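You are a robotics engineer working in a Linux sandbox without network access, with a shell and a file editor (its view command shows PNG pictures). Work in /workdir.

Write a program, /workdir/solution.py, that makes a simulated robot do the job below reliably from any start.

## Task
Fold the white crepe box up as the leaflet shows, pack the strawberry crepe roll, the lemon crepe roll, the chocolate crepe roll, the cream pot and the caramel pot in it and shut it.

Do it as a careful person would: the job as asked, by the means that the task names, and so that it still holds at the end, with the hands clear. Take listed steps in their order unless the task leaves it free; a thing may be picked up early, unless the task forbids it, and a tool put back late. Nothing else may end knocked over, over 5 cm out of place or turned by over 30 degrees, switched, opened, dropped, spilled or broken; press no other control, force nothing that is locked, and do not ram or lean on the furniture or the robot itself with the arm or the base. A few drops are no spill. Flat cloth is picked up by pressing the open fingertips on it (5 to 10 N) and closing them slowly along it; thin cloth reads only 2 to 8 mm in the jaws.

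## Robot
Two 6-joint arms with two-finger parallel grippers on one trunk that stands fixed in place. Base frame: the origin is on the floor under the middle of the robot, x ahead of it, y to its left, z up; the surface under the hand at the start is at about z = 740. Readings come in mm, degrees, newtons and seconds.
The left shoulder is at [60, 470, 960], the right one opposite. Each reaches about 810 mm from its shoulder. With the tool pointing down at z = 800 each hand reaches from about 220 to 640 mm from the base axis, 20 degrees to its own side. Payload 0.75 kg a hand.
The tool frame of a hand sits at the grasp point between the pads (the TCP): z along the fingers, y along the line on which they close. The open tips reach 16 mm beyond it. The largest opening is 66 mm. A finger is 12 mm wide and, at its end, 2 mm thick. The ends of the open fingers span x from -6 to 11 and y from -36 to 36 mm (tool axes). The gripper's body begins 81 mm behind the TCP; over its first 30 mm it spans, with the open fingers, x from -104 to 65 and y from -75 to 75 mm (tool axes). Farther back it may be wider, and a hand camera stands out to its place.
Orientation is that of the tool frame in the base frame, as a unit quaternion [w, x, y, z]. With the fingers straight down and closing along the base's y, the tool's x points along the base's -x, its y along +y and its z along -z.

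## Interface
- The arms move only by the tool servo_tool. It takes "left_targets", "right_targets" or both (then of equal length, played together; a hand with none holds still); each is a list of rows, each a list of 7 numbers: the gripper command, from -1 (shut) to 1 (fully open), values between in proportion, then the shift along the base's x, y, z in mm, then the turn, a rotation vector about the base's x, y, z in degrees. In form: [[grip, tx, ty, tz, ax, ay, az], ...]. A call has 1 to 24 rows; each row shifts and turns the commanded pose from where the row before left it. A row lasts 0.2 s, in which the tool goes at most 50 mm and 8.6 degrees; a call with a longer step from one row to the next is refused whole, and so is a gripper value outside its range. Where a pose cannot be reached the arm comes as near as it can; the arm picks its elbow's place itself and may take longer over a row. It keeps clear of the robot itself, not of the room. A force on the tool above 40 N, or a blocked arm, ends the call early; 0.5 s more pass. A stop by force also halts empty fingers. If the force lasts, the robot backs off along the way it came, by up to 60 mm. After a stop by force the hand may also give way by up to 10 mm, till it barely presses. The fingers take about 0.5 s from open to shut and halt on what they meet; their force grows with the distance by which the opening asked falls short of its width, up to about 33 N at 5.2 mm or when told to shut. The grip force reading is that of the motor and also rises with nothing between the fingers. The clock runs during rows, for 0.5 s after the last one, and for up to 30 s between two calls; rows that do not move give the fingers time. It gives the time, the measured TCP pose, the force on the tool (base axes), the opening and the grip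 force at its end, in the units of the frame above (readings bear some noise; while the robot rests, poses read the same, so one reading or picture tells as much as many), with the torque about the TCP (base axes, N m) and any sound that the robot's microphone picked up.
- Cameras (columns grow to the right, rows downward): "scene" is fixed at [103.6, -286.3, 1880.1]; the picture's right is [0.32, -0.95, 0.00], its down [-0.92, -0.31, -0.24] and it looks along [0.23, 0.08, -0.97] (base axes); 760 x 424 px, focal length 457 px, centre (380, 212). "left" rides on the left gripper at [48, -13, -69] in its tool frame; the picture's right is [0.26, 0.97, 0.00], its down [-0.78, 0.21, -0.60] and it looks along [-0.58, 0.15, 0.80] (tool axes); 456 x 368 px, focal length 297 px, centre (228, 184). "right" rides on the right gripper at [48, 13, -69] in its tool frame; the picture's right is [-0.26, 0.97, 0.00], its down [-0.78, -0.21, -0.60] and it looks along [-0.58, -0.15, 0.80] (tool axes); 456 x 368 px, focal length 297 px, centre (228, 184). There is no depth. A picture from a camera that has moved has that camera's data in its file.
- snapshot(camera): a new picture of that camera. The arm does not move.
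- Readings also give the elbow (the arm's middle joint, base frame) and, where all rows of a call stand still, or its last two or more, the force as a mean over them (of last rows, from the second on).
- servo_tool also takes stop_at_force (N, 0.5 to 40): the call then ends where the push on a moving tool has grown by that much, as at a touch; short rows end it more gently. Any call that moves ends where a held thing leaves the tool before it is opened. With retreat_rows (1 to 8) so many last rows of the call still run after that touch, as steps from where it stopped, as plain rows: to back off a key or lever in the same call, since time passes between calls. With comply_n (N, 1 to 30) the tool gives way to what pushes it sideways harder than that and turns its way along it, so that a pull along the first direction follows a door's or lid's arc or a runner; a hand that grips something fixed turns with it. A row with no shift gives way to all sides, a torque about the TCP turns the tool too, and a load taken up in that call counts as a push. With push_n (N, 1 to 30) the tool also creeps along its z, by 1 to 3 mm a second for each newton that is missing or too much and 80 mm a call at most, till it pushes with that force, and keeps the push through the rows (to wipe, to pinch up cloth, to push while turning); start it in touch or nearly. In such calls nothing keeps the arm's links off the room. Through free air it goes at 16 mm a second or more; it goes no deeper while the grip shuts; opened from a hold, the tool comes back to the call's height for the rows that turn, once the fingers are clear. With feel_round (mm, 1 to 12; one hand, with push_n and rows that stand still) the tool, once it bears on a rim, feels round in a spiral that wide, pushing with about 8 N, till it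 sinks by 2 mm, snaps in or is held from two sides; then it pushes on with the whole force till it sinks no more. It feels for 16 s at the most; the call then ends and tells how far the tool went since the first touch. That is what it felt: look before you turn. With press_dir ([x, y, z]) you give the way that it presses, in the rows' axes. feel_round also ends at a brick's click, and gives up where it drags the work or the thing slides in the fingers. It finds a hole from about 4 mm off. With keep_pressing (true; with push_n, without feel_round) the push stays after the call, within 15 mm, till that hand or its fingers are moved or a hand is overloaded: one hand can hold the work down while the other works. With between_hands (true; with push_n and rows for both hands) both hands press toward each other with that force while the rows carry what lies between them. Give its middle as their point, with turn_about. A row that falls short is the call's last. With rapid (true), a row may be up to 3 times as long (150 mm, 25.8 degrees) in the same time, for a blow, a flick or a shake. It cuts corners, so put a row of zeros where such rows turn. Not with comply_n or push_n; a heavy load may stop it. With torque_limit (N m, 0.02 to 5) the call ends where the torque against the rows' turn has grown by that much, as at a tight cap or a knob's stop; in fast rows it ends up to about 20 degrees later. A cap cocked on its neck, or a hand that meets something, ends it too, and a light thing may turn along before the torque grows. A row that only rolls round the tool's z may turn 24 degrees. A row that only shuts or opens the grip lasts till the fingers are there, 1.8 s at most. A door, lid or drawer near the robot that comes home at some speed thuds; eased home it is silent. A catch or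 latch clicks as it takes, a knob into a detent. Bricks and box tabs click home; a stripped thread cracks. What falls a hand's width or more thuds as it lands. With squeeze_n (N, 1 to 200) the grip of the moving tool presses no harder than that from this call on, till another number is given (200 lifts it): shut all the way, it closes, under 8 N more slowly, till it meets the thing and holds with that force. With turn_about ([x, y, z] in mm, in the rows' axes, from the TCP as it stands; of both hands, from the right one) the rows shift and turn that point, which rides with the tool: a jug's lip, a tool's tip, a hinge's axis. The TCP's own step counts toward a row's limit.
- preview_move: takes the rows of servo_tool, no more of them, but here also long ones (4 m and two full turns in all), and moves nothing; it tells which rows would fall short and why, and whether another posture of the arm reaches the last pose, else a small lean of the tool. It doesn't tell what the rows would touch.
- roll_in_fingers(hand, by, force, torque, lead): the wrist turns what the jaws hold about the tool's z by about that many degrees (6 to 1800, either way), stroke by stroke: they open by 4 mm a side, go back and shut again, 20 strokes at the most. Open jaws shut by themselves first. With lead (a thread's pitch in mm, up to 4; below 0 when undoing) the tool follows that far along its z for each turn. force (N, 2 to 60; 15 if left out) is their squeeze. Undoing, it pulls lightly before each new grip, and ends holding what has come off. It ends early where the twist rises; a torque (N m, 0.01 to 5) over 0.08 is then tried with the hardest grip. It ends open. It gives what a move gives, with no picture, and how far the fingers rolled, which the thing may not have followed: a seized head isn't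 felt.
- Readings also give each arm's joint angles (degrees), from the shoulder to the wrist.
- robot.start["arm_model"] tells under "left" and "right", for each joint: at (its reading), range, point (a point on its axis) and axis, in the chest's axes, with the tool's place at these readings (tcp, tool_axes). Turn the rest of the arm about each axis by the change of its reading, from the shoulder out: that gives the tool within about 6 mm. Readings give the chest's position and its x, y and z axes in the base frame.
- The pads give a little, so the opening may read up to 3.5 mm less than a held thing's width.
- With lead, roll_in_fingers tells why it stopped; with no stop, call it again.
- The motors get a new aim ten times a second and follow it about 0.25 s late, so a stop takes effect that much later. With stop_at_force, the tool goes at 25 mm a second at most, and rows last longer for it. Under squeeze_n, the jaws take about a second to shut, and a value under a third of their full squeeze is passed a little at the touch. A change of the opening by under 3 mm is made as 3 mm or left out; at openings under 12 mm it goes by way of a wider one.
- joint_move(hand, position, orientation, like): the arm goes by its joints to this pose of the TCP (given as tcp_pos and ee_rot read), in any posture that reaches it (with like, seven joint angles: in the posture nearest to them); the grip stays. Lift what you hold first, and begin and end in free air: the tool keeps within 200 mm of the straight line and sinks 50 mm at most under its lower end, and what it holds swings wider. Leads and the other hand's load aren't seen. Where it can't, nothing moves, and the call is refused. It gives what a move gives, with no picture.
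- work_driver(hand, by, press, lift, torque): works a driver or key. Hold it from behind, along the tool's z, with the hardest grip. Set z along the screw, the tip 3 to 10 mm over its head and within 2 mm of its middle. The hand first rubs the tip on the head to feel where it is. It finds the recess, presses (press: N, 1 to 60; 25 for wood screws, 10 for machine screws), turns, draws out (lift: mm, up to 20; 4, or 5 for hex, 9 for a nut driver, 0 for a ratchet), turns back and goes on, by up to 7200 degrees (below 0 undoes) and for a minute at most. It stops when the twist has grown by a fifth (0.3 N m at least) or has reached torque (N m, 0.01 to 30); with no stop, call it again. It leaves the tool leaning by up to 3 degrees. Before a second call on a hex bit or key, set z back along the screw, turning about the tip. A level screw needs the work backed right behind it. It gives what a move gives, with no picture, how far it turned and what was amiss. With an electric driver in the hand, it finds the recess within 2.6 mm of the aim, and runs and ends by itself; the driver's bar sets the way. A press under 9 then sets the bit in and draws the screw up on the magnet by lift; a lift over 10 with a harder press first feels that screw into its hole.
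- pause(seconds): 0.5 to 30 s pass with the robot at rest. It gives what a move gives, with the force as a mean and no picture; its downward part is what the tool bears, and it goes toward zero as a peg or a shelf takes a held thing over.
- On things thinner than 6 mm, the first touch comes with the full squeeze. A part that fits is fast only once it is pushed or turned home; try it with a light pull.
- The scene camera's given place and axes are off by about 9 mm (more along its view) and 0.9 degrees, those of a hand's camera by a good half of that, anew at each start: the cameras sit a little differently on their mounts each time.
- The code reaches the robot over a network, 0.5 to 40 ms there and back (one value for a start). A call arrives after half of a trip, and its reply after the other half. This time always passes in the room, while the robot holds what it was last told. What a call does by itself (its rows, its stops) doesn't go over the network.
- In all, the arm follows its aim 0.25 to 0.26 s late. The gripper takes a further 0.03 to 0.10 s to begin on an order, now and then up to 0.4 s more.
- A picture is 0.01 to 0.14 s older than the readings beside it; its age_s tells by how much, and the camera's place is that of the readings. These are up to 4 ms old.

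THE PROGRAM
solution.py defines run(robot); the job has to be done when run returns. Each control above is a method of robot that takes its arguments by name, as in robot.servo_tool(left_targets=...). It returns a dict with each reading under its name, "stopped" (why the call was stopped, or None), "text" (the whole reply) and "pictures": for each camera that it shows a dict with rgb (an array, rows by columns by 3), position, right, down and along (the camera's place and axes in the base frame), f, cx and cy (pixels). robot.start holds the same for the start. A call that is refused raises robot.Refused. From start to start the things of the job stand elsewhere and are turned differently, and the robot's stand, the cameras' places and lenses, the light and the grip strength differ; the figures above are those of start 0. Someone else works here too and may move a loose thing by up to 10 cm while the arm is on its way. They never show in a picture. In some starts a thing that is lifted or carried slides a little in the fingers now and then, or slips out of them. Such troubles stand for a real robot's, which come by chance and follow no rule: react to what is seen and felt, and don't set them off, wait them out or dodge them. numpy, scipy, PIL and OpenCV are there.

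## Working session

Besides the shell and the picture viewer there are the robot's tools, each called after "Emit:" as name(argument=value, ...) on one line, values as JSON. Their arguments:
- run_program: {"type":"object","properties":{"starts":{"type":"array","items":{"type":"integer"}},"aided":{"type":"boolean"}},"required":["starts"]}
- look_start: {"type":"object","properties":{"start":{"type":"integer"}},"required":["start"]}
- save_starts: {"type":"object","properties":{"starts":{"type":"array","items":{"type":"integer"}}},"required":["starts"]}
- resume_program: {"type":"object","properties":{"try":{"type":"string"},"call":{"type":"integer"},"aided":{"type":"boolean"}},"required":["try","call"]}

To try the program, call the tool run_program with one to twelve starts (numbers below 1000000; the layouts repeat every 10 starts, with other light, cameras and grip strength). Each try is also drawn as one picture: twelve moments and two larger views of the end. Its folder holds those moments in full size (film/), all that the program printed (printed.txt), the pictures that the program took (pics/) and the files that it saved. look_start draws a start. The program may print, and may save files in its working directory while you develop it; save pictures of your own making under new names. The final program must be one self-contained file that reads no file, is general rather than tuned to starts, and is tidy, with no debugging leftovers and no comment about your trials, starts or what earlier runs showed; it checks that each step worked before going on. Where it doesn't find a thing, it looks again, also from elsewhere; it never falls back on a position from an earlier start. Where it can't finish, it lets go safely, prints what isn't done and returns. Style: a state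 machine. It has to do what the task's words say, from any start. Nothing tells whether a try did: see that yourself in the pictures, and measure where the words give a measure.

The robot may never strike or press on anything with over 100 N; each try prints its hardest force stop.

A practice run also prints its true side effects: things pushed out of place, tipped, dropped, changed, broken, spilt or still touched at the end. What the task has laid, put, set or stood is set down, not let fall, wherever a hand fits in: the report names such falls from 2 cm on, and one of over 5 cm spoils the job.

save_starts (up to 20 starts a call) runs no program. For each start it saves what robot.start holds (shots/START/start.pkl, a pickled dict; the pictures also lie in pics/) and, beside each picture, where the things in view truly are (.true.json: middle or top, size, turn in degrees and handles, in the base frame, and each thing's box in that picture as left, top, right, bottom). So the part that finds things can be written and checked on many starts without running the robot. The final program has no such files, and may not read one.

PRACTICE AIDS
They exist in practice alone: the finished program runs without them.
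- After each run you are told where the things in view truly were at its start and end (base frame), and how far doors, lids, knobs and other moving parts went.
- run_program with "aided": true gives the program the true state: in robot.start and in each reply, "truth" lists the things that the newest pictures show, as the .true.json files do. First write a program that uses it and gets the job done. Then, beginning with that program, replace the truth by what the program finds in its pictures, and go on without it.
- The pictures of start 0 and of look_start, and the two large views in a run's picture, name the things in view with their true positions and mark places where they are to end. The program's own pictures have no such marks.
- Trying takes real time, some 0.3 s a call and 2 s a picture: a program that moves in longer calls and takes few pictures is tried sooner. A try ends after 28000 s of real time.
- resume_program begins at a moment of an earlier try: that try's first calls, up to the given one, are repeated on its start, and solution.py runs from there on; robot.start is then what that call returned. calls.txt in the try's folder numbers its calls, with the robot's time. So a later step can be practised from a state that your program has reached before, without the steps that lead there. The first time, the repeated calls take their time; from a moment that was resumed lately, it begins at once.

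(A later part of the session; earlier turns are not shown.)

```bash
cd /workdir && cat src/b_arm.py && cat src/c_box.py
```

```text
# -------------------------------------------------------------------------------------- arms

OPEN = 66.0
TIP = vec(2.5, 0, 16)                       # the middle of the shut fingertips, in tool axes
DOWN = np.diag([-1.0, 1.0, -1.0])
MOST = 35.0                                 # the largest force reading that is planned for
JOINT_LOW = vec(-175, -102, 4, -172, 12, -172)
JOINT_HIGH = vec(175, 68, 176, 172, 124, 172)
PLAY = vec(.15, .68, .42, .2, .22, .2)      # how far friction keeps each joint behind its aim
SAG = vec(0, .16, .17, 1.0, .1, .3)         # how far each joint gives to gravity, per N m
GIVE = vec(.8, .21, .21, .8, .35, 2.0)      # how far it gives to a load on the tool, per N m

BODY = [Solid.block((-24, 24), (-75, 75), (-125, -81)),
        Solid.block((38, 68), (-35, 35), (-95, -58)),
        Solid.block((-104, -24), (-45, 45), (-145, -92)),
        Solid.block((-35, 35), (-35, 35), (-200, -125))]
FINGER = Solid([(TIP[0] + x * half, y, z) for x in (-1, 1)
                for z, half, thick in ((16, 6, 2), (-39, 23, 20), (-62, 30, 20), (-81, 30, 20))
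                for y in (0, thick)])
LINK = Solid.block((-32, 32), (-32, 32), (-30, 335))
STAND = [(solid, ZERO, np.eye(3)) for solid in [Solid.block((-280, 178), (-600, 600), (790, 830))] + [
    Solid([(60 + radius * cos(angle), y + radius * sin(angle), z) for angle in range(0, 360, 60)
           for radius, z in ((85, 830), (55, 990))]) for y in (470, -470)]]

Way = namedtuple('Way', 'p R grip push', defaults=(None, None))
Way.__doc__ = """A pose of the TCP, with the opening and the force to exert there."""


def way(place, axes, point=TIP, grip=None, push=None):
    """The Way that puts a point of the tool at a place."""
    return Way(place - axes @ point, axes, grip, push)


def shifted(target, shift):
    return target._replace(p=target.p + shift)


def rows_between(a, b, speed, spin):
    """How many rows it takes from one Way to another."""
    effort = 0 if a.push is None or b.push is None else norm(b.push - a.push) / 12
    return max(1, int(np.ceil(max(norm(b.p - a.p) / speed + effort, norm(turn_vector(b.R @ a.R.T)) / spin) - 1e-3)))


def line(a, b, count):
    """So many poses, evenly spaced, that lead from one Way to another."""
    swing = turn_vector(b.R @ a.R.T)
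    return [Way(a.p + (b.p - a.p) * t, turn(swing * t) @ a.R) for t in np.arange(1, count + 1) / count]


def finger_tip(side, opening=OPEN):
    """The inner edge of the tip of the finger on the tool's +y or -y side."""
    return TIP + vec(0, side * opening / 2, 0)


class Arm:
    """One arm: its kinematics, its errors and what it was last told."""

    def __init__(self, name):
        self.name = name
        self.side = 1 if name == 'left' else -1
        self.shoulder = vec(60, 470 * self.side, 960)
        self.offset = np.zeros(6)       # true less read joint angles
        self.mount = np.zeros(6)        # shift and turn of the camera on its mount
        self.sense = np.zeros(6)        # which way each joint last moved
        self.read = self.aim = self.order = self.rest = None
        self.force = ZERO
        self.opening = self.grip = OPEN
        self.push = ZERO

    def chain(self, q):
        """The TCP's place and axes, and a point on and the direction of each joint's axis."""
        roll = -self.side * EZ
        links = ((ZERO, roll), (ZERO, EY), (vec(59.5, 0, 300), EY),
                 (300 * EZ, roll), (ZERO, EY), (ZERO, roll))
        p, R, points, axes = self.shoulder, np.eye(3), [], []
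        for (shift, axis), angle in zip(links, q):
            p = p + R @ shift
            points.append(p)
            axes.append(R @ axis)
            R = R @ turn(axis * angle)
        return p + 199.8 * R[:, 2], R, np.array(points), np.array(axes)

    def joints(self, p, R):
        """The joint angles for a pose of the TCP, or None if it is too far away."""
        wrist = p - 199.8 * R[:, 2] - self.shoulder
        upper, skew = np.hypot(59.5, 300), atan2(59.5, 300)
        c = (wrist @ wrist - upper ** 2 - 300 ** 2) / (600 * upper)
        if abs(c) > 1:
            return None
        bend = np.degrees(np.arccos(c))
        waist = atan2(wrist[1], wrist[0])
        lift = atan2(norm(wrist[:2]), wrist[2]) - atan2(300 * sin(bend), upper + 300 * c) - skew
        M = (turn(waist * EZ) @ turn((lift + bend + skew) * EY)).T @ R
        s = -self.side
        return vec(s * waist, lift, bend + skew, s * atan2(M[1, 2], M[0, 2]),
                   atan2(norm(M[:2, 2]), M[2, 2]), s * atan2(M[2, 1], -M[2, 0]))

    def reach(self, target):
        """The joint angles for a Way, or None if the arm can't take it with room to spare."""
        q = self.joints(target.p, target.R)
        if q is None or q[2] < 28 or np.any(q < JOINT_LOW) or np.any(q > JOINT_HIGH):
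            return None
        return q

    def follows(self, path):
        """Whether the arm can pass through these Ways without its wrist swinging round between them."""
        joints = [self.reach(target) for a, b in zip(path, path[1:]) for target in line(a, b, rows_between(a, b, 15, 10))]
        return all(q is not None for q in joints) and np.abs(np.diff(joints, axis=0)).max() < 35

    def pose(self):
        """Where the TCP truly is."""
        return Way(*self.chain(self.read + self.offset)[:2])

    def aimed(self):
        """Where the TCP is meant to be."""
        return Way(*self.chain(self.aim)[:2])

    def place(self, point=TIP):
        p, R = self.pose()[:2]
        return p + R @ point

    def lag(self, q, push):
        """How far the joints stay behind their orders at these angles."""
        p, R, points, axes = self.chain(q)
        elbow, wrist = points[2], points[3]
        moment = GIVE * np.sum(np.cross(axes, p - points) * push, 1) / 1000
        for last, mass, middle in ((2, .8, (self.shoulder + elbow) / 2), (3, .7, (elbow + wrist) / 2),
                                   (6, .8, wrist + R @ vec(-10, 0, 100))):
            moment[:last] += (SAG * np.cross(axes, middle - points)[:, 2])[:last] * mass * 9.81e-3
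        return moment + PLAY * self.sense

    def bearable(self, q, push):
        """As much of a push as keeps the force reading, with the joints' friction in it, off its limit."""
        p, _, points, axes = self.chain(q)
        levers = np.hstack([np.cross(axes, p - points) / 1000, axes])
        friction = np.linalg.solve(levers, PLAY * self.sense / GIVE)[:3]
        return next((push * share for share in np.arange(1, .3, -.03) if norm(push * share + friction) < MOST), push * .3)

    def row(self, q, grip, push):
        """The servo row that brings the joints to these true angles."""
        self.sense = np.clip(self.sense + (q - self.aim) / .08, -1, 1)
        self.aim, self.grip, self.push = q, grip, push
        p, R = self.chain(q - self.offset + self.lag(q, self.bearable(q, push)))[:2]
        (p0, R0), self.order = self.order, (p, R)
        return [np.clip(2 * grip / OPEN - 1, -1, 1), *(p - p0), *turn_vector(R @ R0.T)]

    def learn(self):
        """Work out, from where the arm has come to rest in free air, what the robot takes its order to be."""
        error = self.aim - self.read - self.offset
        stuck = np.abs(self.sense) < .9
        share = stuck * (np.clip(self.sense + error / PLAY, -1, 1) - self.sense) * PLAY
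        self.order = self.chain(self.aim - self.offset + self.lag(self.aim, ZERO) - error + share)[:2]
        return error

    def solids(self, q=None, opening=None):
        """The arm's bodies, each as (solid, origin, axes)."""
        p, R, points, _ = self.chain(self.read + self.offset if q is None else q)
        half = (self.opening if opening is None else opening) / 2
        parts = [(body, p, R) for body in BODY]
        parts += [(FINGER, p + R[:, 1] * s * half, R * vec(1, s, 1)) for s in (1, -1)]
        for a, b in ((points[0], points[2]), (points[2], points[3])):
            parts.append((LINK, a, tool_axes(b - a, np.cross(b - a, EZ) + 1e-6 * EY)))
        return parts


class Robot:
    """The two arms, moved in true coordinates, and the cameras."""

    def __init__(self, link):
        self.link = link
        self.mirrored = False
        self.left, self.right = self.arms = Arm('left'), Arm('right')
        self.clicks = 0
        self.take(link.start)
        for arm in self.arms:
            self.restart(arm)
            arm.order = (arm.order[0] + vec(1, 0, 8), DOWN)

    def outer(self, name):
        """What the robot calls this hand or camera."""
        return {'left': 'right', 'right': 'left'}.get(name, name) if self.mirrored else name

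    def flip(self):
        return vec(1, -1 if self.mirrored else 1, 1)

    def mirror(self):
        """Swap left and right in all that follows."""
        self.mirrored = not self.mirrored
        self.left, self.right = self.arms = self.right, self.left
        m = vec(1, -1, 1)
        for arm, name in zip(self.arms, ('left', 'right')):
            arm.name, arm.side, arm.shoulder = name, -arm.side, arm.shoulder * m
            arm.order = (arm.order[0] * m, arm.order[1] * np.outer(m, m))

    def take(self, reply):
        m = self.flip()
        for arm in self.arms:
            name = self.outer(arm.name)
            w, x, y, z = reply[name + '_ee_rot']
            R = Rotation.from_quat([x, y, z, w]).as_matrix() * np.outer(m, m)
            q = arm.joints(np.array(reply[name + '_tcp_pos']) * m, R)
            arm.read = np.delete(reply[name + '_joint angles'], 2) if q is None else q
            arm.opening = reply[name + '_opening']
            arm.force = np.array(reply[name + '_force']) * m
        self.time = reply['t']
        self.clicks += sum(line.count('click') for line in reply['text'].splitlines() if line.startswith('heard'))

    @staticmethod
    def restart(arm):
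        """After a stop the orders go on from where the arm stands."""
        arm.aim, arm.order, arm.push = arm.read + arm.offset, arm.chain(arm.read)[:2], ZERO

    @staticmethod
    def shortfall(text):
        """Why a move has fallen short, if it has by more than a little."""
        misses = np.array(re.findall(r'short by ([\d.]+) mm and ([\d.]+) degrees', text), float)
        return 'a pose is out of reach' if 'other arm' in text or np.any(misses > 5) else None

    def play(self, steps, holding=False, **options):
        """Send each arm through its list of (joint angles, opening, push)."""
        m = self.flip()
        signs = np.r_[1, m, m * m[1]]
        table, owners = [], []
        for i in range(max(map(len, steps.values()))):
            rows = np.array([signs * arm.row(*path[min(i, len(path) - 1)]) for arm, path in steps.items()])
            parts = int(max(max(norm(row[1:4]) / 49, norm(row[4:]) / 8.5) for row in rows)) + 1
            rows[:, 1:] /= parts
            table, owners = table + [rows] * parts, owners + [i] * parts
        for first in range(0, len(table), 24):
            chunk = np.array(table[first:first + 24])
            rows = {self.outer(arm.name) + '_targets': chunk[:, i].tolist() for i, arm in enumerate(steps)}
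            reply = self.link.servo_tool(**rows, **options)
            self.take(reply)
            why = reply['stopped'] or self.shortfall(reply['text'])
            if not why:
                continue
            for arm in steps:
                self.restart(arm)
            if 'left the tool' not in why:
                raise (Overloaded if 'force' in why else Trouble)(why)
            if holding:
                raise Slipped('what the fingers held has left them')
            row = re.search(r'row (\d+)', why)
            done = owners[first + min(int(row[1]) if row else 24, len(chunk)) - 1]
            return self.play({arm: path[min(done, len(path) - 1):] for arm, path in steps.items()}, **options)

    def posture(self, arm, target):
        q = arm.reach(target)
        if q is None:
            raise Trouble(f'the {self.outer(arm.name)} arm does not reach {(target.p * self.flip()).round()}')
        return q

    def move(self, paths, speed=26.0, spin=5.5, hold=0, **options):
        """Move the arms in straight lines through their Ways, which they pass together."""
        paths = {arm: [path] if isinstance(path, Way) else path for arm, path in paths.items()}
        now = {arm: arm.aimed()._replace(grip=arm.grip, push=arm.push) for arm in paths}
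        steps = {arm: [] for arm in paths}
        for i in range(max(map(len, paths.values()))):
            legs = {}
            for arm, path in paths.items():
                a, b = now[arm], path[min(i, len(path) - 1)]
                now[arm] = Way(b.p, b.R, a.grip if b.grip is None else b.grip, ZERO if b.push is None else b.push)
                legs[arm] = (a, now[arm])
            count = max(rows_between(a, b, speed, spin) for a, b in legs.values())
            for arm, (a, b) in legs.items():
                grips, pushes = (np.linspace(first, last, count + 1)[1:] for first, last in zip(a[2:], b[2:]))
                steps[arm] += zip([self.posture(arm, target) for target in line(a, b, count)], grips, pushes)
        self.play({arm: path + path[-1:] * hold for arm, path in steps.items()}, **options)

    def swing(self, targets):
        """Move the arms through free air, each joint evenly."""
        steps = {}
        for arm, target in targets.items():
            end = self.posture(arm, target)
            probe = [arm.chain(q) for q in np.linspace(arm.aim, end, 11)]
            pace = max(max(norm(a[0] - b[0]) / 34, norm(turn_vector(a[1] @ b[1].T)) / 6.8)
                       for a, b in zip(probe, probe[1:]))
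            grip = arm.grip if target.grip is None else target.grip
            steps[arm] = [(q, grip, ZERO) for q in np.linspace(arm.aim, end, int(10 * pace) + 2)[1:]]
        self.play(steps)
        for arm in steps:
            arm.learn()

    def settle(self, *arms, within=0.7):
        """Correct what the arms, in free air, still are off their aims."""
        for _ in range(2):
            off = [arm for arm in arms if norm(arm.pose().p - arm.aimed().p) > within]
            if not off:
                break
            for arm in off:
                error = arm.learn()
                arm.sense = np.where(np.abs(error) > .04, np.sign(error), arm.sense)
            self.play({arm: [(arm.aim, arm.grip, ZERO)] for arm in off})

    def set_grip(self, arm, opening, rows=3, **options):
        self.play({arm: [(arm.aim, opening, arm.push)] * rows}, **options)

    def wait(self, seconds):
        self.take(self.link.pause(seconds=seconds))

    def picture(self, camera):
        """A new picture, as (pixels, focal length, centre, camera place, camera axes)."""
        name = self.outer(camera)
        shot = self.link.snapshot(camera=name)['pictures'][name]
        m = self.flip()
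        rgb, centre = np.asarray(shot['rgb']), vec(shot['cx'], shot['cy'])
        axes = np.column_stack([shot['right'], shot['down'], shot['along']]) * m[:, None]
        if self.mirrored:
            rgb, centre[0], axes[:, 0] = rgb[:, ::-1].copy(), rgb.shape[1] - centre[0], -axes[:, 0]
        return rgb, shot['f'], centre - .5, np.array(shot['position']) * m, axes
# --------------------------------------------------------------------------------------- box

CARD = 3.2          # thickness of the card
NEAR, FAR = -1, 1   # the box's two sides, as the robot sees them

# Lightness and warmth, beyond the table's, of level card, upright card and cut edges, and what a crease takes off.
LIT, SHADE, CUT, SCORE = vec(.5, .24), vec(.08, .33), vec(-.3, .75), vec(.11, 0)


def both_halves(half):
    return half + [(-x, y) for x, y in reversed(half)]


class Panel:
    """One flat part of the blank.  The blank's x runs across it, its y toward the front wall."""

    def __init__(self, parent, hinge, outward, outline):
        self.parent = parent
        self.hinge, self.outward = vec(*hinge, 0), vec(*outward, 0)
        self.outline = np.array([(x, y, 0) for x, y in outline], float)
        self.solid = Solid([p + EZ * z for p in self.outline for z in (-CARD / 2, CARD / 2)])


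def make_panels():
    panels = {
        'base': Panel(None, (0, 0), (0, 0), both_halves([(101.6, -106.5), (101.6, 106.5)])),
        'front': Panel('base', (0, 106.5), (0, 1), both_halves([(102.7, 106.5), (102.7, 159.7)])),
        'rim': Panel('front', (0, 159.7), (0, 1), both_halves([(98.2, 159.7), (98.2, 166.3)])),
        'inner': Panel('rim', (0, 166.3), (0, 1), both_halves([(98, 166.3), (95.7, 216.6)])),
        'back': Panel('base', (0, -106.5), (0, -1), both_halves([(101.3, -106.5), (101.3, -159.8)])),
        'lid': Panel('back', (0, -159.8), (0, -1), both_halves([(97.2, -159.8), (97.2, -362.6)])),
        'flap': Panel('lid', (0, -362.6), (0, -1), both_halves([(92, -362.6), (80.5, -407)]))}
    ear = [(104.3, 103.1), (152.7, 103.1), (152.7, 142), (142.5, 162.2), (104.3, 162.2)]
    wing = [(97.2, 165.3), (105.6, 168), (112.2, 172), (119.8, 180), (125.6, 188), (132.4, 200),
            (140.6, 217), (140.6, 338), (97.2, 355.5)]
    for s in (NEAR, FAR):
        panels['side', s] = Panel('base', (101.6 * s, 0), (s, 0), [
            (x * s, y) for x, y in ((101.6, -103.1), (154.5, -103.1), (154.5, 103.1), (101.6, 103.1))])
        for name, end in (('front ear', 1), ('back ear', -1)):
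            panels[name, s] = Panel(('side', s), (128.5 * s, 103.1 * end), (0, end),
                                    [(x * s, y * end) for x, y in ear])
        panels['wing', s] = Panel('lid', (97.2 * s, -260), (s, 0), [(x * s, -y) for x, y in wing])
    return panels


PANELS = make_panels()
NAMES = list(PANELS)
INDEX = {name: i for i, name in enumerate(NAMES)}
WIDTH = {'side': 52.9, 'wing': 43.4, 'flap': 44.4, 'inner': 50.3}


def lineage(name):
    return [] if name is None else [name] + lineage(PANELS[name].parent)


# CARRIES[i, j]: turning panel i about its hinge moves panel j.
CARRIES = np.array([[a in lineage(b) for b in NAMES] for a in NAMES])


def carried(names):
    """Which panels these creases move."""
    return CARRIES[[INDEX[name] for name in names]].any(0)


SLOT_MIDDLE, SLOT_HALF = vec(56, 99.6), vec(18, 2.1)
LINE = 1.7          # half the width of the line that marks a crease


def trace_blank(step=7.0):
    """The panels' bounding planes, each with whether it is creased, and points along all edges and lines."""
    planes, lines = [], []
    for name, panel in PANELS.items():
        own = [(0, 0, s, -CARD / 2, 0) for s in (1, -1)]
        for a, b in zip(panel.outline, np.roll(panel.outline, -1, 0)):
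            normal = unit(np.cross(b - a, EZ))
            normal *= np.sign(normal @ (a - panel.outline.mean(0)))
            creased = any(other.solid.distance((a + b) / 2 + normal / 2) < 0 for other in PANELS.values())
            own.append((*normal, -normal @ a, creased))
            lines += [(name, a + shift, b + shift) for shift in (EZ * CARD / 2 - normal * LINE * creased, -EZ * CARD / 2)]
        planes.append(own + own[:1] * (11 - len(own)))
    for side, edge in product((NEAR, FAR), (-1, 1)):
        lines.append(('base', *(vec(*(SLOT_MIDDLE + SLOT_HALF * (end, edge)) * (side, 1), CARD / 2) for end in (-1, 1))))
    points = [(INDEX[name], a + (b - a) * (i + .5) / count, unit(b - a))
              for name, a, b in lines for count in [round(norm(b - a) / step)] for i in range(count)]
    return [np.array(planes, float).transpose(1, 0, 2)] + [np.array(column) for column in zip(*points)]


PLANES, EDGE_PANEL, EDGE_POINT, EDGE_TANGENT = trace_blank()
Hinge = namedtuple('Hinge', 'origin out up axis')
Hinge.__doc__ = """A crease: its middle, and its panel's direction and inner face's normal."""


class Box:
    """Where the box stands and how far each of its creases is folded."""

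    def __init__(self, x=0.0, y=0.0, yaw=0.0):
        self.pose = vec(x, y, TABLE + CARD / 2, 0, 0, yaw)     # place, tilts about x and y, yaw
        self.angles = np.zeros(len(NAMES))

    def __getitem__(self, name):
        return self.angles[INDEX[name]]

    def __setitem__(self, name, angle):
        self.angles[INDEX[name]] = angle

    def folded(self, angles):
        """A copy with some creases at other angles."""
        box = Box()
        box.pose, box.angles = self.pose.copy(), self.angles.copy()
        for name, angle in angles.items():
            box[name] = angle
        return box

    @property
    def axes(self):
        return turn([*self.pose[3:5], 0]) @ turn(self.pose[5] * EZ)

    def frames(self):
        """For each panel the (shift, rotation) that takes the flat blank's points to their places."""
        frames = {'base': (self.pose[:3].copy(), self.axes)}
        for name, panel in PANELS.items():
            if panel.parent:
                shift, R = frames[panel.parent]
                own = R @ turn(np.cross(panel.outward, EZ) * self[name])
                frames[name] = (shift + (R - own) @ panel.hinge, own)
        return frames

    def point(self, name, x, y, z=0.0):
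        """Where a point of the flat blank is, z over the middle of this panel's card."""
        shift, R = self.frames()[name]
        return shift + R @ vec(x, y, z)

    def at(self, x, y, height=0.0):
        """A place in the base's axes, at a height over the table."""
        return self.point('base', x, y, height - CARD / 2)

    def hinge(self, name, angle=None):
        shift, R = (self if angle is None else self.folded({name: angle})).frames()[name]
        out, up = R @ PANELS[name].outward, R[:, 2]
        return Hinge(shift + R @ PANELS[name].hinge, out, up, np.cross(out, up))

    def lip(self, name, angle):
        """The middle of the outer face's free edge, with the panel folded this far."""
        hinge = self.hinge(name, angle)
        return hinge.origin + hinge.out * WIDTH[name[0] if type(name) is tuple else name] - hinge.up * CARD / 2

    def solids(self):
        return [(PANELS[name].solid, *frame) for name, frame in self.frames().items()]

    def placing(self):
        """The frames as two arrays."""
        return [np.array(column) for column in zip(*self.frames().values())]

    def edges(self, which):
        """The places and directions of these edge points."""
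        shifts, turns = (column[EDGE_PANEL[which]] for column in self.placing())
        return [shifts + np.einsum('nij,nj->ni', turns, EDGE_POINT[which]), np.einsum('nij,nj->ni', turns, EDGE_TANGENT[which])]

    def tints(self, eye, rays):
        """How much lighter and warmer than the table it looks along each ray."""
        shifts, turns = self.placing()
        normals = np.einsum('pij,mpj->mpi', turns, PLANES[..., :3])
        heights = np.sum(normals * (eye - shifts), 2, keepdims=True) + PLANES[..., 3:4] + 1e-6
        nearness = (normals / -heights).astype(np.float32) @ rays.T.astype(np.float32)
        fronts = nearness + (heights < 0).astype(np.float32)
        enter, leave = fronts.min(0), (nearness - (heights > 0).astype(np.float32)).max(0)
        enter *= enter > np.maximum(leave, 0)
        each, panel = np.arange(len(rays)), enter.argmax(0)
        plane, met = fronts[:, panel, each].argmin(0), enter[panel, each]
        spot = np.einsum('ni,nij->nj', eye + rays / np.maximum(met, 1e-6)[:, None] - shifts[panel], turns[panel])
        own = PLANES[:, panel]
        line = (plane == 0) & np.any(own[..., 4] * (np.sum(own[..., :3] * spot, 2) + own[..., 3] > -LINE), 0)
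        tints = SHADE + np.clip(normals[plane, panel, 2:], 0, 1) * (LIT - SHADE) - line[:, None] * SCORE
        tints[(plane > 1) & (own[plane, each, 4] == 0)] = CUT
        slot = np.all(np.abs(np.column_stack([np.abs(spot[:, 0]), spot[:, 1]]) - SLOT_MIDDLE) < SLOT_HALF, 1)
        return tints * ((met > 0) & ~slot)[:, None]
```

```bash
cd /workdir && cat src/f_pack.py
```

```text
# ----------------------------------------------------------------------------------- packing

PAD = TIP - vec(0, 0, 6)        # the point between the pads that is brought to an item's middle
SKEWS = (0, -15, 15, -30, 30)   # how far askew a roll may be taken when it is only moved aside
WORK_POSES = {'far': (365, 140), 'near': (405, 125), 'front': (365, 7), 'lid': (400, -9)}

Grasp = namedtuple('Grasp', 'cost arm heading along across')
Grasp.__doc__ = """A way to hold an item: the hand's turn from the item's length, and its leans."""


def grasp_way(grasp, item, place, yaw):
    axes = turn(EZ * (yaw + grasp.heading)) @ turn(EY * grasp.along) @ turn(EX * grasp.across) @ DOWN
    return way(place + EZ * abs(grasp.across) / 4, axes, PAD, min(OPEN, item.width + 24))


def viewpoint(target):
    """The Way from which the hand's camera has a good view of what it is about to take."""
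    return Way(target.p + target.R @ vec(40, 0, -105), target.R, OPEN)


def way_in(target):
    """The Ways by which the hand comes to an item."""
    above = viewpoint(target)
    return [drawn_in(above), above, shifted(target, -32 * target.R[:, 2]), target]


def way_out(target):
    """The Ways by which the hand leaves an item."""
    above = shifted(viewpoint(target), 20 * EZ)
    return [shifted(target, 70 * EZ), above, drawn_in(above)]


class Packer(Cell):
    """Finding, carrying and packing the rolls and pots."""

    def __init__(self, link):
        super().__init__(link)
        self.items = make_items()
        self.slots = {}
        self.chart = self.bare = self.overhead = self.clutter = None

    def draw(self, view, middle, half, step):
        return Chart(view, self.greys[view.arm], middle, half, step)

    def sight(self, arm, item, middle, half=150, least=.42):
        """Look for an item round a place with a hand's camera."""
        chart = self.draw(self.view(arm), middle, (half, half), 2)
        return chart.find(item, least) or chart.find(item.glaring(), least, (), 25)

    def recall(self, item):
        """Where an item was last seen from near by: the box's walls or the robot may hide it from the scene camera."""
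        if item.berth:
            return self.box.at(*item.berth[:2], CARD + 12), self.box.pose[5] + item.berth[2]
        return item.seen

    def glance(self, item, x, y, least):
        """Look for an item round a spot on the table, from above it."""
        arm, other = self.robot.arms if y > 0 else self.robot.arms[::-1]
        above = vec(np.clip(x - 110, 240, 450), y + (40 + 15 * self.setbacks) * arm.side, TABLE + 220)
        self.park(other)
        self.robot.swing({arm: Way(above, leaning(arm, 0, 10 + 4 * self.setbacks, EY), OPEN)})
        return self.sight(arm, item, vec(min(x, 530), y, TABLE + 12), 260, least)

    def seek(self, item):
        """Look for an item with the hands' cameras, from over the box and from all along the table."""
        spots = [self.box.pose[:2], *product((350, 540), (0, -240, -480)), *product((350, 540), (240, 480))]
        if item.place is not None:
            spots.sort(key=lambda spot: norm(spot - item.place[:2]))
        for spot in spots:
            hint = self.glance(item, *spot, .25)
            item.seen = hint and self.glance(item, *hint[0][:2], .55)
            if item.seen:
                self.park()
                return item.seen
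        raise Trouble(f'the {item.name} is not to be seen')

    def take_stock(self):
        """Find the box, the items, the bare table and what else stands on it."""
        self.park()
        self.overhead = self.look()
        chart = self.draw(self.overhead, vec(490, 0, TABLE + 12), (300, 720), 3)
        for item in self.items:
            known = self.recall(item)
            found = chart.find(item, .7 if known else .5, item.absent)
            if found and not (known and norm(found[0] - known[0]) < 20):
                item.seen, item.berth, known = None, None, found
            item.place, item.yaw = known or self.seek(item)
            self.book(item)
        self.chart = self.draw(self.overhead, vec(540, 0, TABLE), (360, 720), 3)
        self.bare = self.chart.bare(np.array([(x, y, 0) for x in range(340, 560, 30) for y in range(-480, 481, 30)]))
        points = self.chart.points
        known = self.bare | (points[..., 0] < CLEAR_X + 60) | (off_blank(points, [self.box.pose]) < 20)
        for item in self.items:
            known |= self.off_item(points, item) < 25
        known = cv2.morphologyEx(known.astype(np.uint8), cv2.MORPH_CLOSE, np.ones((9, 9)))
        self.clutter = np.clip(1 - cv2.distanceTransform(known, cv2.DIST_L2, 3) * chart.step / 25, 0, 1)

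    @staticmethod
    def off_item(points, item):
        gaps = points[..., None, :2] - item.spine(item.place, item.yaw)[:, :2]
        return np.linalg.norm(gaps, axis=-1).min(-1) - item.width / 2

    def work_pose(self, name):
        return vec(*WORK_POSES[name], TABLE + CARD / 2, 0, 0, 0)

    def sweep(self, names):
        """The poses that the box passes on its way to these work poses."""
        stops = [self.box.pose] + [self.work_pose(name) for name in names]
        return [a + (b - a) * t for a, b in zip(stops, stops[1:]) for t in np.linspace(0, 1, 5)]

    def off_walls(self, points):
        """How far inside the box's walls these points are, at the least."""
        local = (points - self.box.pose[:3]) @ self.box.axes + 1.5 * EY
        return 98 - np.abs(local[:, :2]).max()

    def in_box(self, item):
        return self.box['front'] > 80 and self.off_walls(item.spine(item.place, item.yaw)) > item.width / 2 - 6

    def book(self, item):
        """Note where in the box an item lies, if it does."""
        local = (item.place - self.box.pose[:3]) @ self.box.axes
        item.berth = (*local[:2], item.yaw - self.box.pose[5]) if self.in_box(item) else None

    def obstacles(self, item):
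        """Points on the tops of the box and of the other items."""
        points = [shift + np.linspace(a, b, 14) @ R.T for name, (shift, R) in self.box.frames().items()
                  for a, b in zip(PANELS[name].outline, np.roll(PANELS[name].outline, 1, 0))]
        ring = np.array([(cos(angle), sin(angle), 0) for angle in range(0, 360, 30)])
        for other in self.items:
            if other is not item:
                points += [point + 9 * EZ + ring * (other.width / 2 - 2) for point in other.spine(other.place, other.yaw)]
        points = np.vstack(points)
        return points[points[:, 2] > TABLE + 8]

    def crowding(self, arm, target, obstacles):
        """How near the hand comes to other things at a Way: 0 if they are far, infinite if it can't go there."""
        q = arm.reach(target)
        if q is None:
            return np.inf
        parts = arm.solids(q, target.grip)[:-2]
        gap = min(solid.distance((obstacles - origin) @ axes).min() for solid, origin, axes in parts)
        corners = np.vstack([origin + solid.corners @ axes.T for solid, origin, axes in parts[:len(BODY)]])
        if gap < 2 or corners[:, 2].min() < TABLE + 15:
            return np.inf
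        behind = self.overhead.ground(self.overhead.project(corners), TABLE)
        exposed = (corners[:, 2] < TABLE + 220) & (corners[:, 0] > CLEAR_X + 50)
        strain = max(0, 38 - q[2]) / 10 + max(0, 22 - q[4]) / 5 + (q[5] / 170) ** 2
        return max(0, 10 - gap) / 4 + strain + .7 * np.sum(self.chart.at(self.clutter, behind) * exposed)

    def grasps(self, item, skews, obstacles):
        """The ways to take an item where it lies, best first."""
        headings = [(heading, 0) for heading in range(0, 360, 20)] if item.round else [
            (flip + skew, skew) for flip in (0, 180) for skew in skews]
        found = []
        for arm in self.robot.arms:
            for (heading, skew), along, across in product(headings, range(-40, 41, 10), (0,) if item.round else (0, -10, 10)):
                grasp = Grasp((along / 25) ** 2 + (across / 10) ** 2 + (skew / 15) ** 2, arm, heading, along, across)
                target = grasp_way(grasp, item, item.place, item.yaw)
                if all(arm.reach(pose) is not None for pose in way_in(target)):
                    found.append(grasp._replace(cost=grasp.cost + self.crowding(arm, target, obstacles)))
        return sorted((grasp for grasp in found if grasp.cost < np.inf), key=lambda grasp: grasp.cost)

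    @staticmethod
    def route(start, end, obstacles):
        """Ways from one to the other that keep a held item just clear of what is below it."""
        bends = np.array([start.p, drawn_in(start).p, drawn_in(end).p, end.p])
        marks = np.r_[0, np.cumsum(np.linalg.norm(np.diff(bends, axis=0), axis=1) + 1e-3)]
        swing, path = turn_vector(end.R @ start.R.T), []
        for t in np.linspace(0, 1, int(marks[-1] / 40) + 3):
            p = vec(*(np.interp(t * marks[-1], marks, column) for column in bends.T))
            below = obstacles[np.linalg.norm(obstacles[:, :2] - p[:2], axis=1) < 140, 2]
            p[2] = start.p[2] + below.max(initial=TABLE + 8) + 12 - TABLE
            path.append(Way(p, turn(swing * t) @ start.R))
        return path

    def plan(self, item, goals, skews=(0,)):
        """The best grasp, and the turn of the hand's heading, for bringing an item to one of these (cost, place, yaw)."""
        obstacles, best = self.obstacles(item), (np.inf, None)
        for grasp in self.grasps(item, skews, obstacles)[:60]:
            start = grasp_way(grasp, item, item.place, item.yaw)
            for cost, place, yaw in goals:
                for heading in range(0, 360, 30 if item.round else 180):
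                    if grasp.cost + cost >= best[0]:
                        continue
                    end = grasp_way(grasp._replace(heading=heading), item, place, yaw)._replace(grip=item.width + 10)
                    total = grasp.cost + cost + self.crowding(grasp.arm, end, obstacles)
                    if total < best[0] and grasp.arm.follows(way_in(start) + self.route(start, end, obstacles) + [end] + way_out(end)):
                        best = (total, (grasp, heading, place, yaw))
        return best[1]

    def approach(self, item, grasp):
        """Bring the open fingers round an item, looking at it twice on the way.  Gives whether it lay as planned."""
        robot, arm = self.robot, grasp.arm
        outside, above, _, _ = way_in(grasp_way(grasp, item, item.place, item.yaw))
        robot.swing({arm: outside})
        robot.move({arm: above})
        item.berth, item.seen = None, self.sight(arm, item, item.place)
        if not item.seen:
            item.absent.append(item.place)
        elif norm(item.seen[0] - item.place) < 25 and abs(sin(item.seen[1] - item.yaw)) < .25:
            item.place, item.yaw = item.seen[0], item.yaw + wrap(2 * (item.seen[1] - item.yaw)) / 2
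            _, _, near, target = way_in(grasp_way(grasp, item, item.place, item.yaw))
            if self.crowding(arm, target, self.obstacles(item)) < np.inf:
                robot.move({arm: near})
                robot.settle(arm, within=1.2)
                item.seen, found = None, self.sight(arm, item, item.place, 90)
                if found and norm(found[0] - item.place) < 25 and abs(sin(found[1] - item.yaw)) < .3:
                    robot.move({arm: target}, speed=7)
                    robot.settle(arm, within=1.5)
                    return True
        robot.move({arm: [above, outside]})
        return False

    def carry(self, item, grasp, heading, place, yaw):
        """Take an item to a place and set it down there, unless it turns out to lie elsewhere."""
        robot, arm = self.robot, grasp.arm
        if not self.approach(item, grasp):
            return
        robot.set_grip(arm, 0, 6, squeeze_n=item.squeeze)
        self.note(arm, [], 'held %s' % item.name)
        obstacles, held = self.obstacles(item), arm.opening
        if abs(held - item.width) > 9:
            raise Trouble(f'the fingers have missed the {item.name}')
        end = grasp_way(grasp._replace(heading=heading), item, place + 1.5 * EZ, yaw)._replace(grip=None)
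        path = self.route(arm.aimed(), end, obstacles)
        self.load = (arm, arm.aimed().p[2])
        robot.move({arm: path[0]}, speed=10, holding=True)
        robot.move({arm: path[1:]}, speed=20, holding=True)
        if arm.opening < held - 6:
            raise Slipped(f'the {item.name} has left the fingers')
        robot.move({arm: shifted(end, 26 * EZ)}, speed=12, holding=True)
        robot.settle(arm, within=1.2)
        robot.move({arm: end}, speed=6, holding=True)
        robot.set_grip(arm, held + 11, 3, squeeze_n=200)
        self.load = None
        self.note(arm, [], 'set down')
        *rising, outside = way_out(end)
        robot.move({arm: rising}, speed=18)
        item.absent, item.seen = [], self.sight(arm, item, place)
        item.place, item.yaw = item.seen or (place, yaw)
        if item.seen:
            self.book(item)
        robot.move({arm: outside})

    def set_aside(self, item, poses):
        """Move an item to a bare spot within easy reach, out of the way of the box at these poses."""
        room = cv2.distanceTransform(self.bare.astype(np.uint8), cv2.DIST_L2, 3) * self.chart.step
        goals = []
        for x, y, yaw in product(range(300, 661, 20), range(-640, 641, 20), (0,) if item.round else (0, 30, 60, 90, 120, 150)):
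            place = vec(x, y, TABLE + 12)
            spine = item.spine(place, yaw)
            free = self.chart.at(room, spine).min() - item.width / 2
            if free > 6:
                free = min(free, off_blank(spine, poses).min() - item.width / 2 - 28)
            if free > 6:
                far = max(0, norm(place[:2] - vec(60, 470 * np.sign(y))) - 480) + max(0, x - 500)
                goals.append((norm(place - item.place) / 200 + far / 25 + max(0, 22 - free) / 6, place, yaw))
        plan = self.plan(item, sorted(goals, key=lambda goal: goal[0])[:25], SKEWS)
        if not plan:
            item.absent.append(item.place)
            raise Trouble(f'there is no way to move the {item.name}')
        self.carry(item, *plan)

    def clear_way(self, names):
        """Move aside what lies where the box is to be worked on."""
        for _ in range(3 * len(self.items)):
            self.take_stock()
            poses = self.sweep(names)
            room = {item: off_blank(item.spine(item.place, item.yaw), poses[1:]).min() - item.width / 2
                    for item in self.items if not self.in_box(item)}
            if min(room.values(), default=np.inf) > 20:
                return
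            self.set_aside(min(room, key=room.get), poses)
        raise Trouble('the table round the box does not get clear')

    def shift_box(self, name, within=14):
        """Have the box at one of its work poses, with a clear table round it."""
        goal, within = self.work_pose(name), max(9, within - 6 * self.setbacks)
        for _ in range(4):
            if norm(self.box.pose[:2] - goal[:2]) < within and abs(self.box.pose[5]) < min(within / 3, 4):
                return
            self.clear_way([name])
            self.drag(goal)
        raise Trouble('the box does not slide into place')

    def slot(self, item):
        """Places for an item in the box, as (cost, place, yaw): the rolls side by side, the pots in a row at their ends."""
        if not self.slots:
            side = np.sign(sum(other.place[1] for other in self.items if other.round)) or 1
            rows = [(x, -28 * side) for x in (50, 0, -50)] + [(x, 64 * side) for x in (31, -31)]
            self.slots = dict(zip(self.items, rows))
        packed, goals = [other for other in self.items if self.in_box(other)], []
        middle, axes = self.box.at(0, -1.5, CARD + 12), self.box.axes
        for x, y, yaw in product(range(-70, 71, 5), range(-70, 71, 5), (90,) if item.round else (90, 0)):
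            place, yaw = middle + axes @ vec(x, y, 0), self.box.pose[5] + yaw
            spine = item.spine(place, yaw)
            free = min([self.off_walls(spine)] + [self.off_item(spine, other).min() for other in packed]) - item.width / 2
            if free > 3:
                goals.append((norm(vec(x, y) - self.slots[item]) / 25 + max(0, 9 - free) / 4 + abs(cos(yaw)), place, yaw))
        return sorted(goals, key=lambda goal: goal[0])[:6]

    def pack(self, item):
        """Bring an item into the box, or first to a place from which that is much easier."""
        plan = self.plan(item, self.slot(item))
        if plan and (plan[0].cost < 6 or plan[0].cost < self.grasps(item, SKEWS, self.obstacles(item))[0].cost + 4):
            self.carry(item, *plan)
        else:
            self.set_aside(item, [self.box.pose])
```

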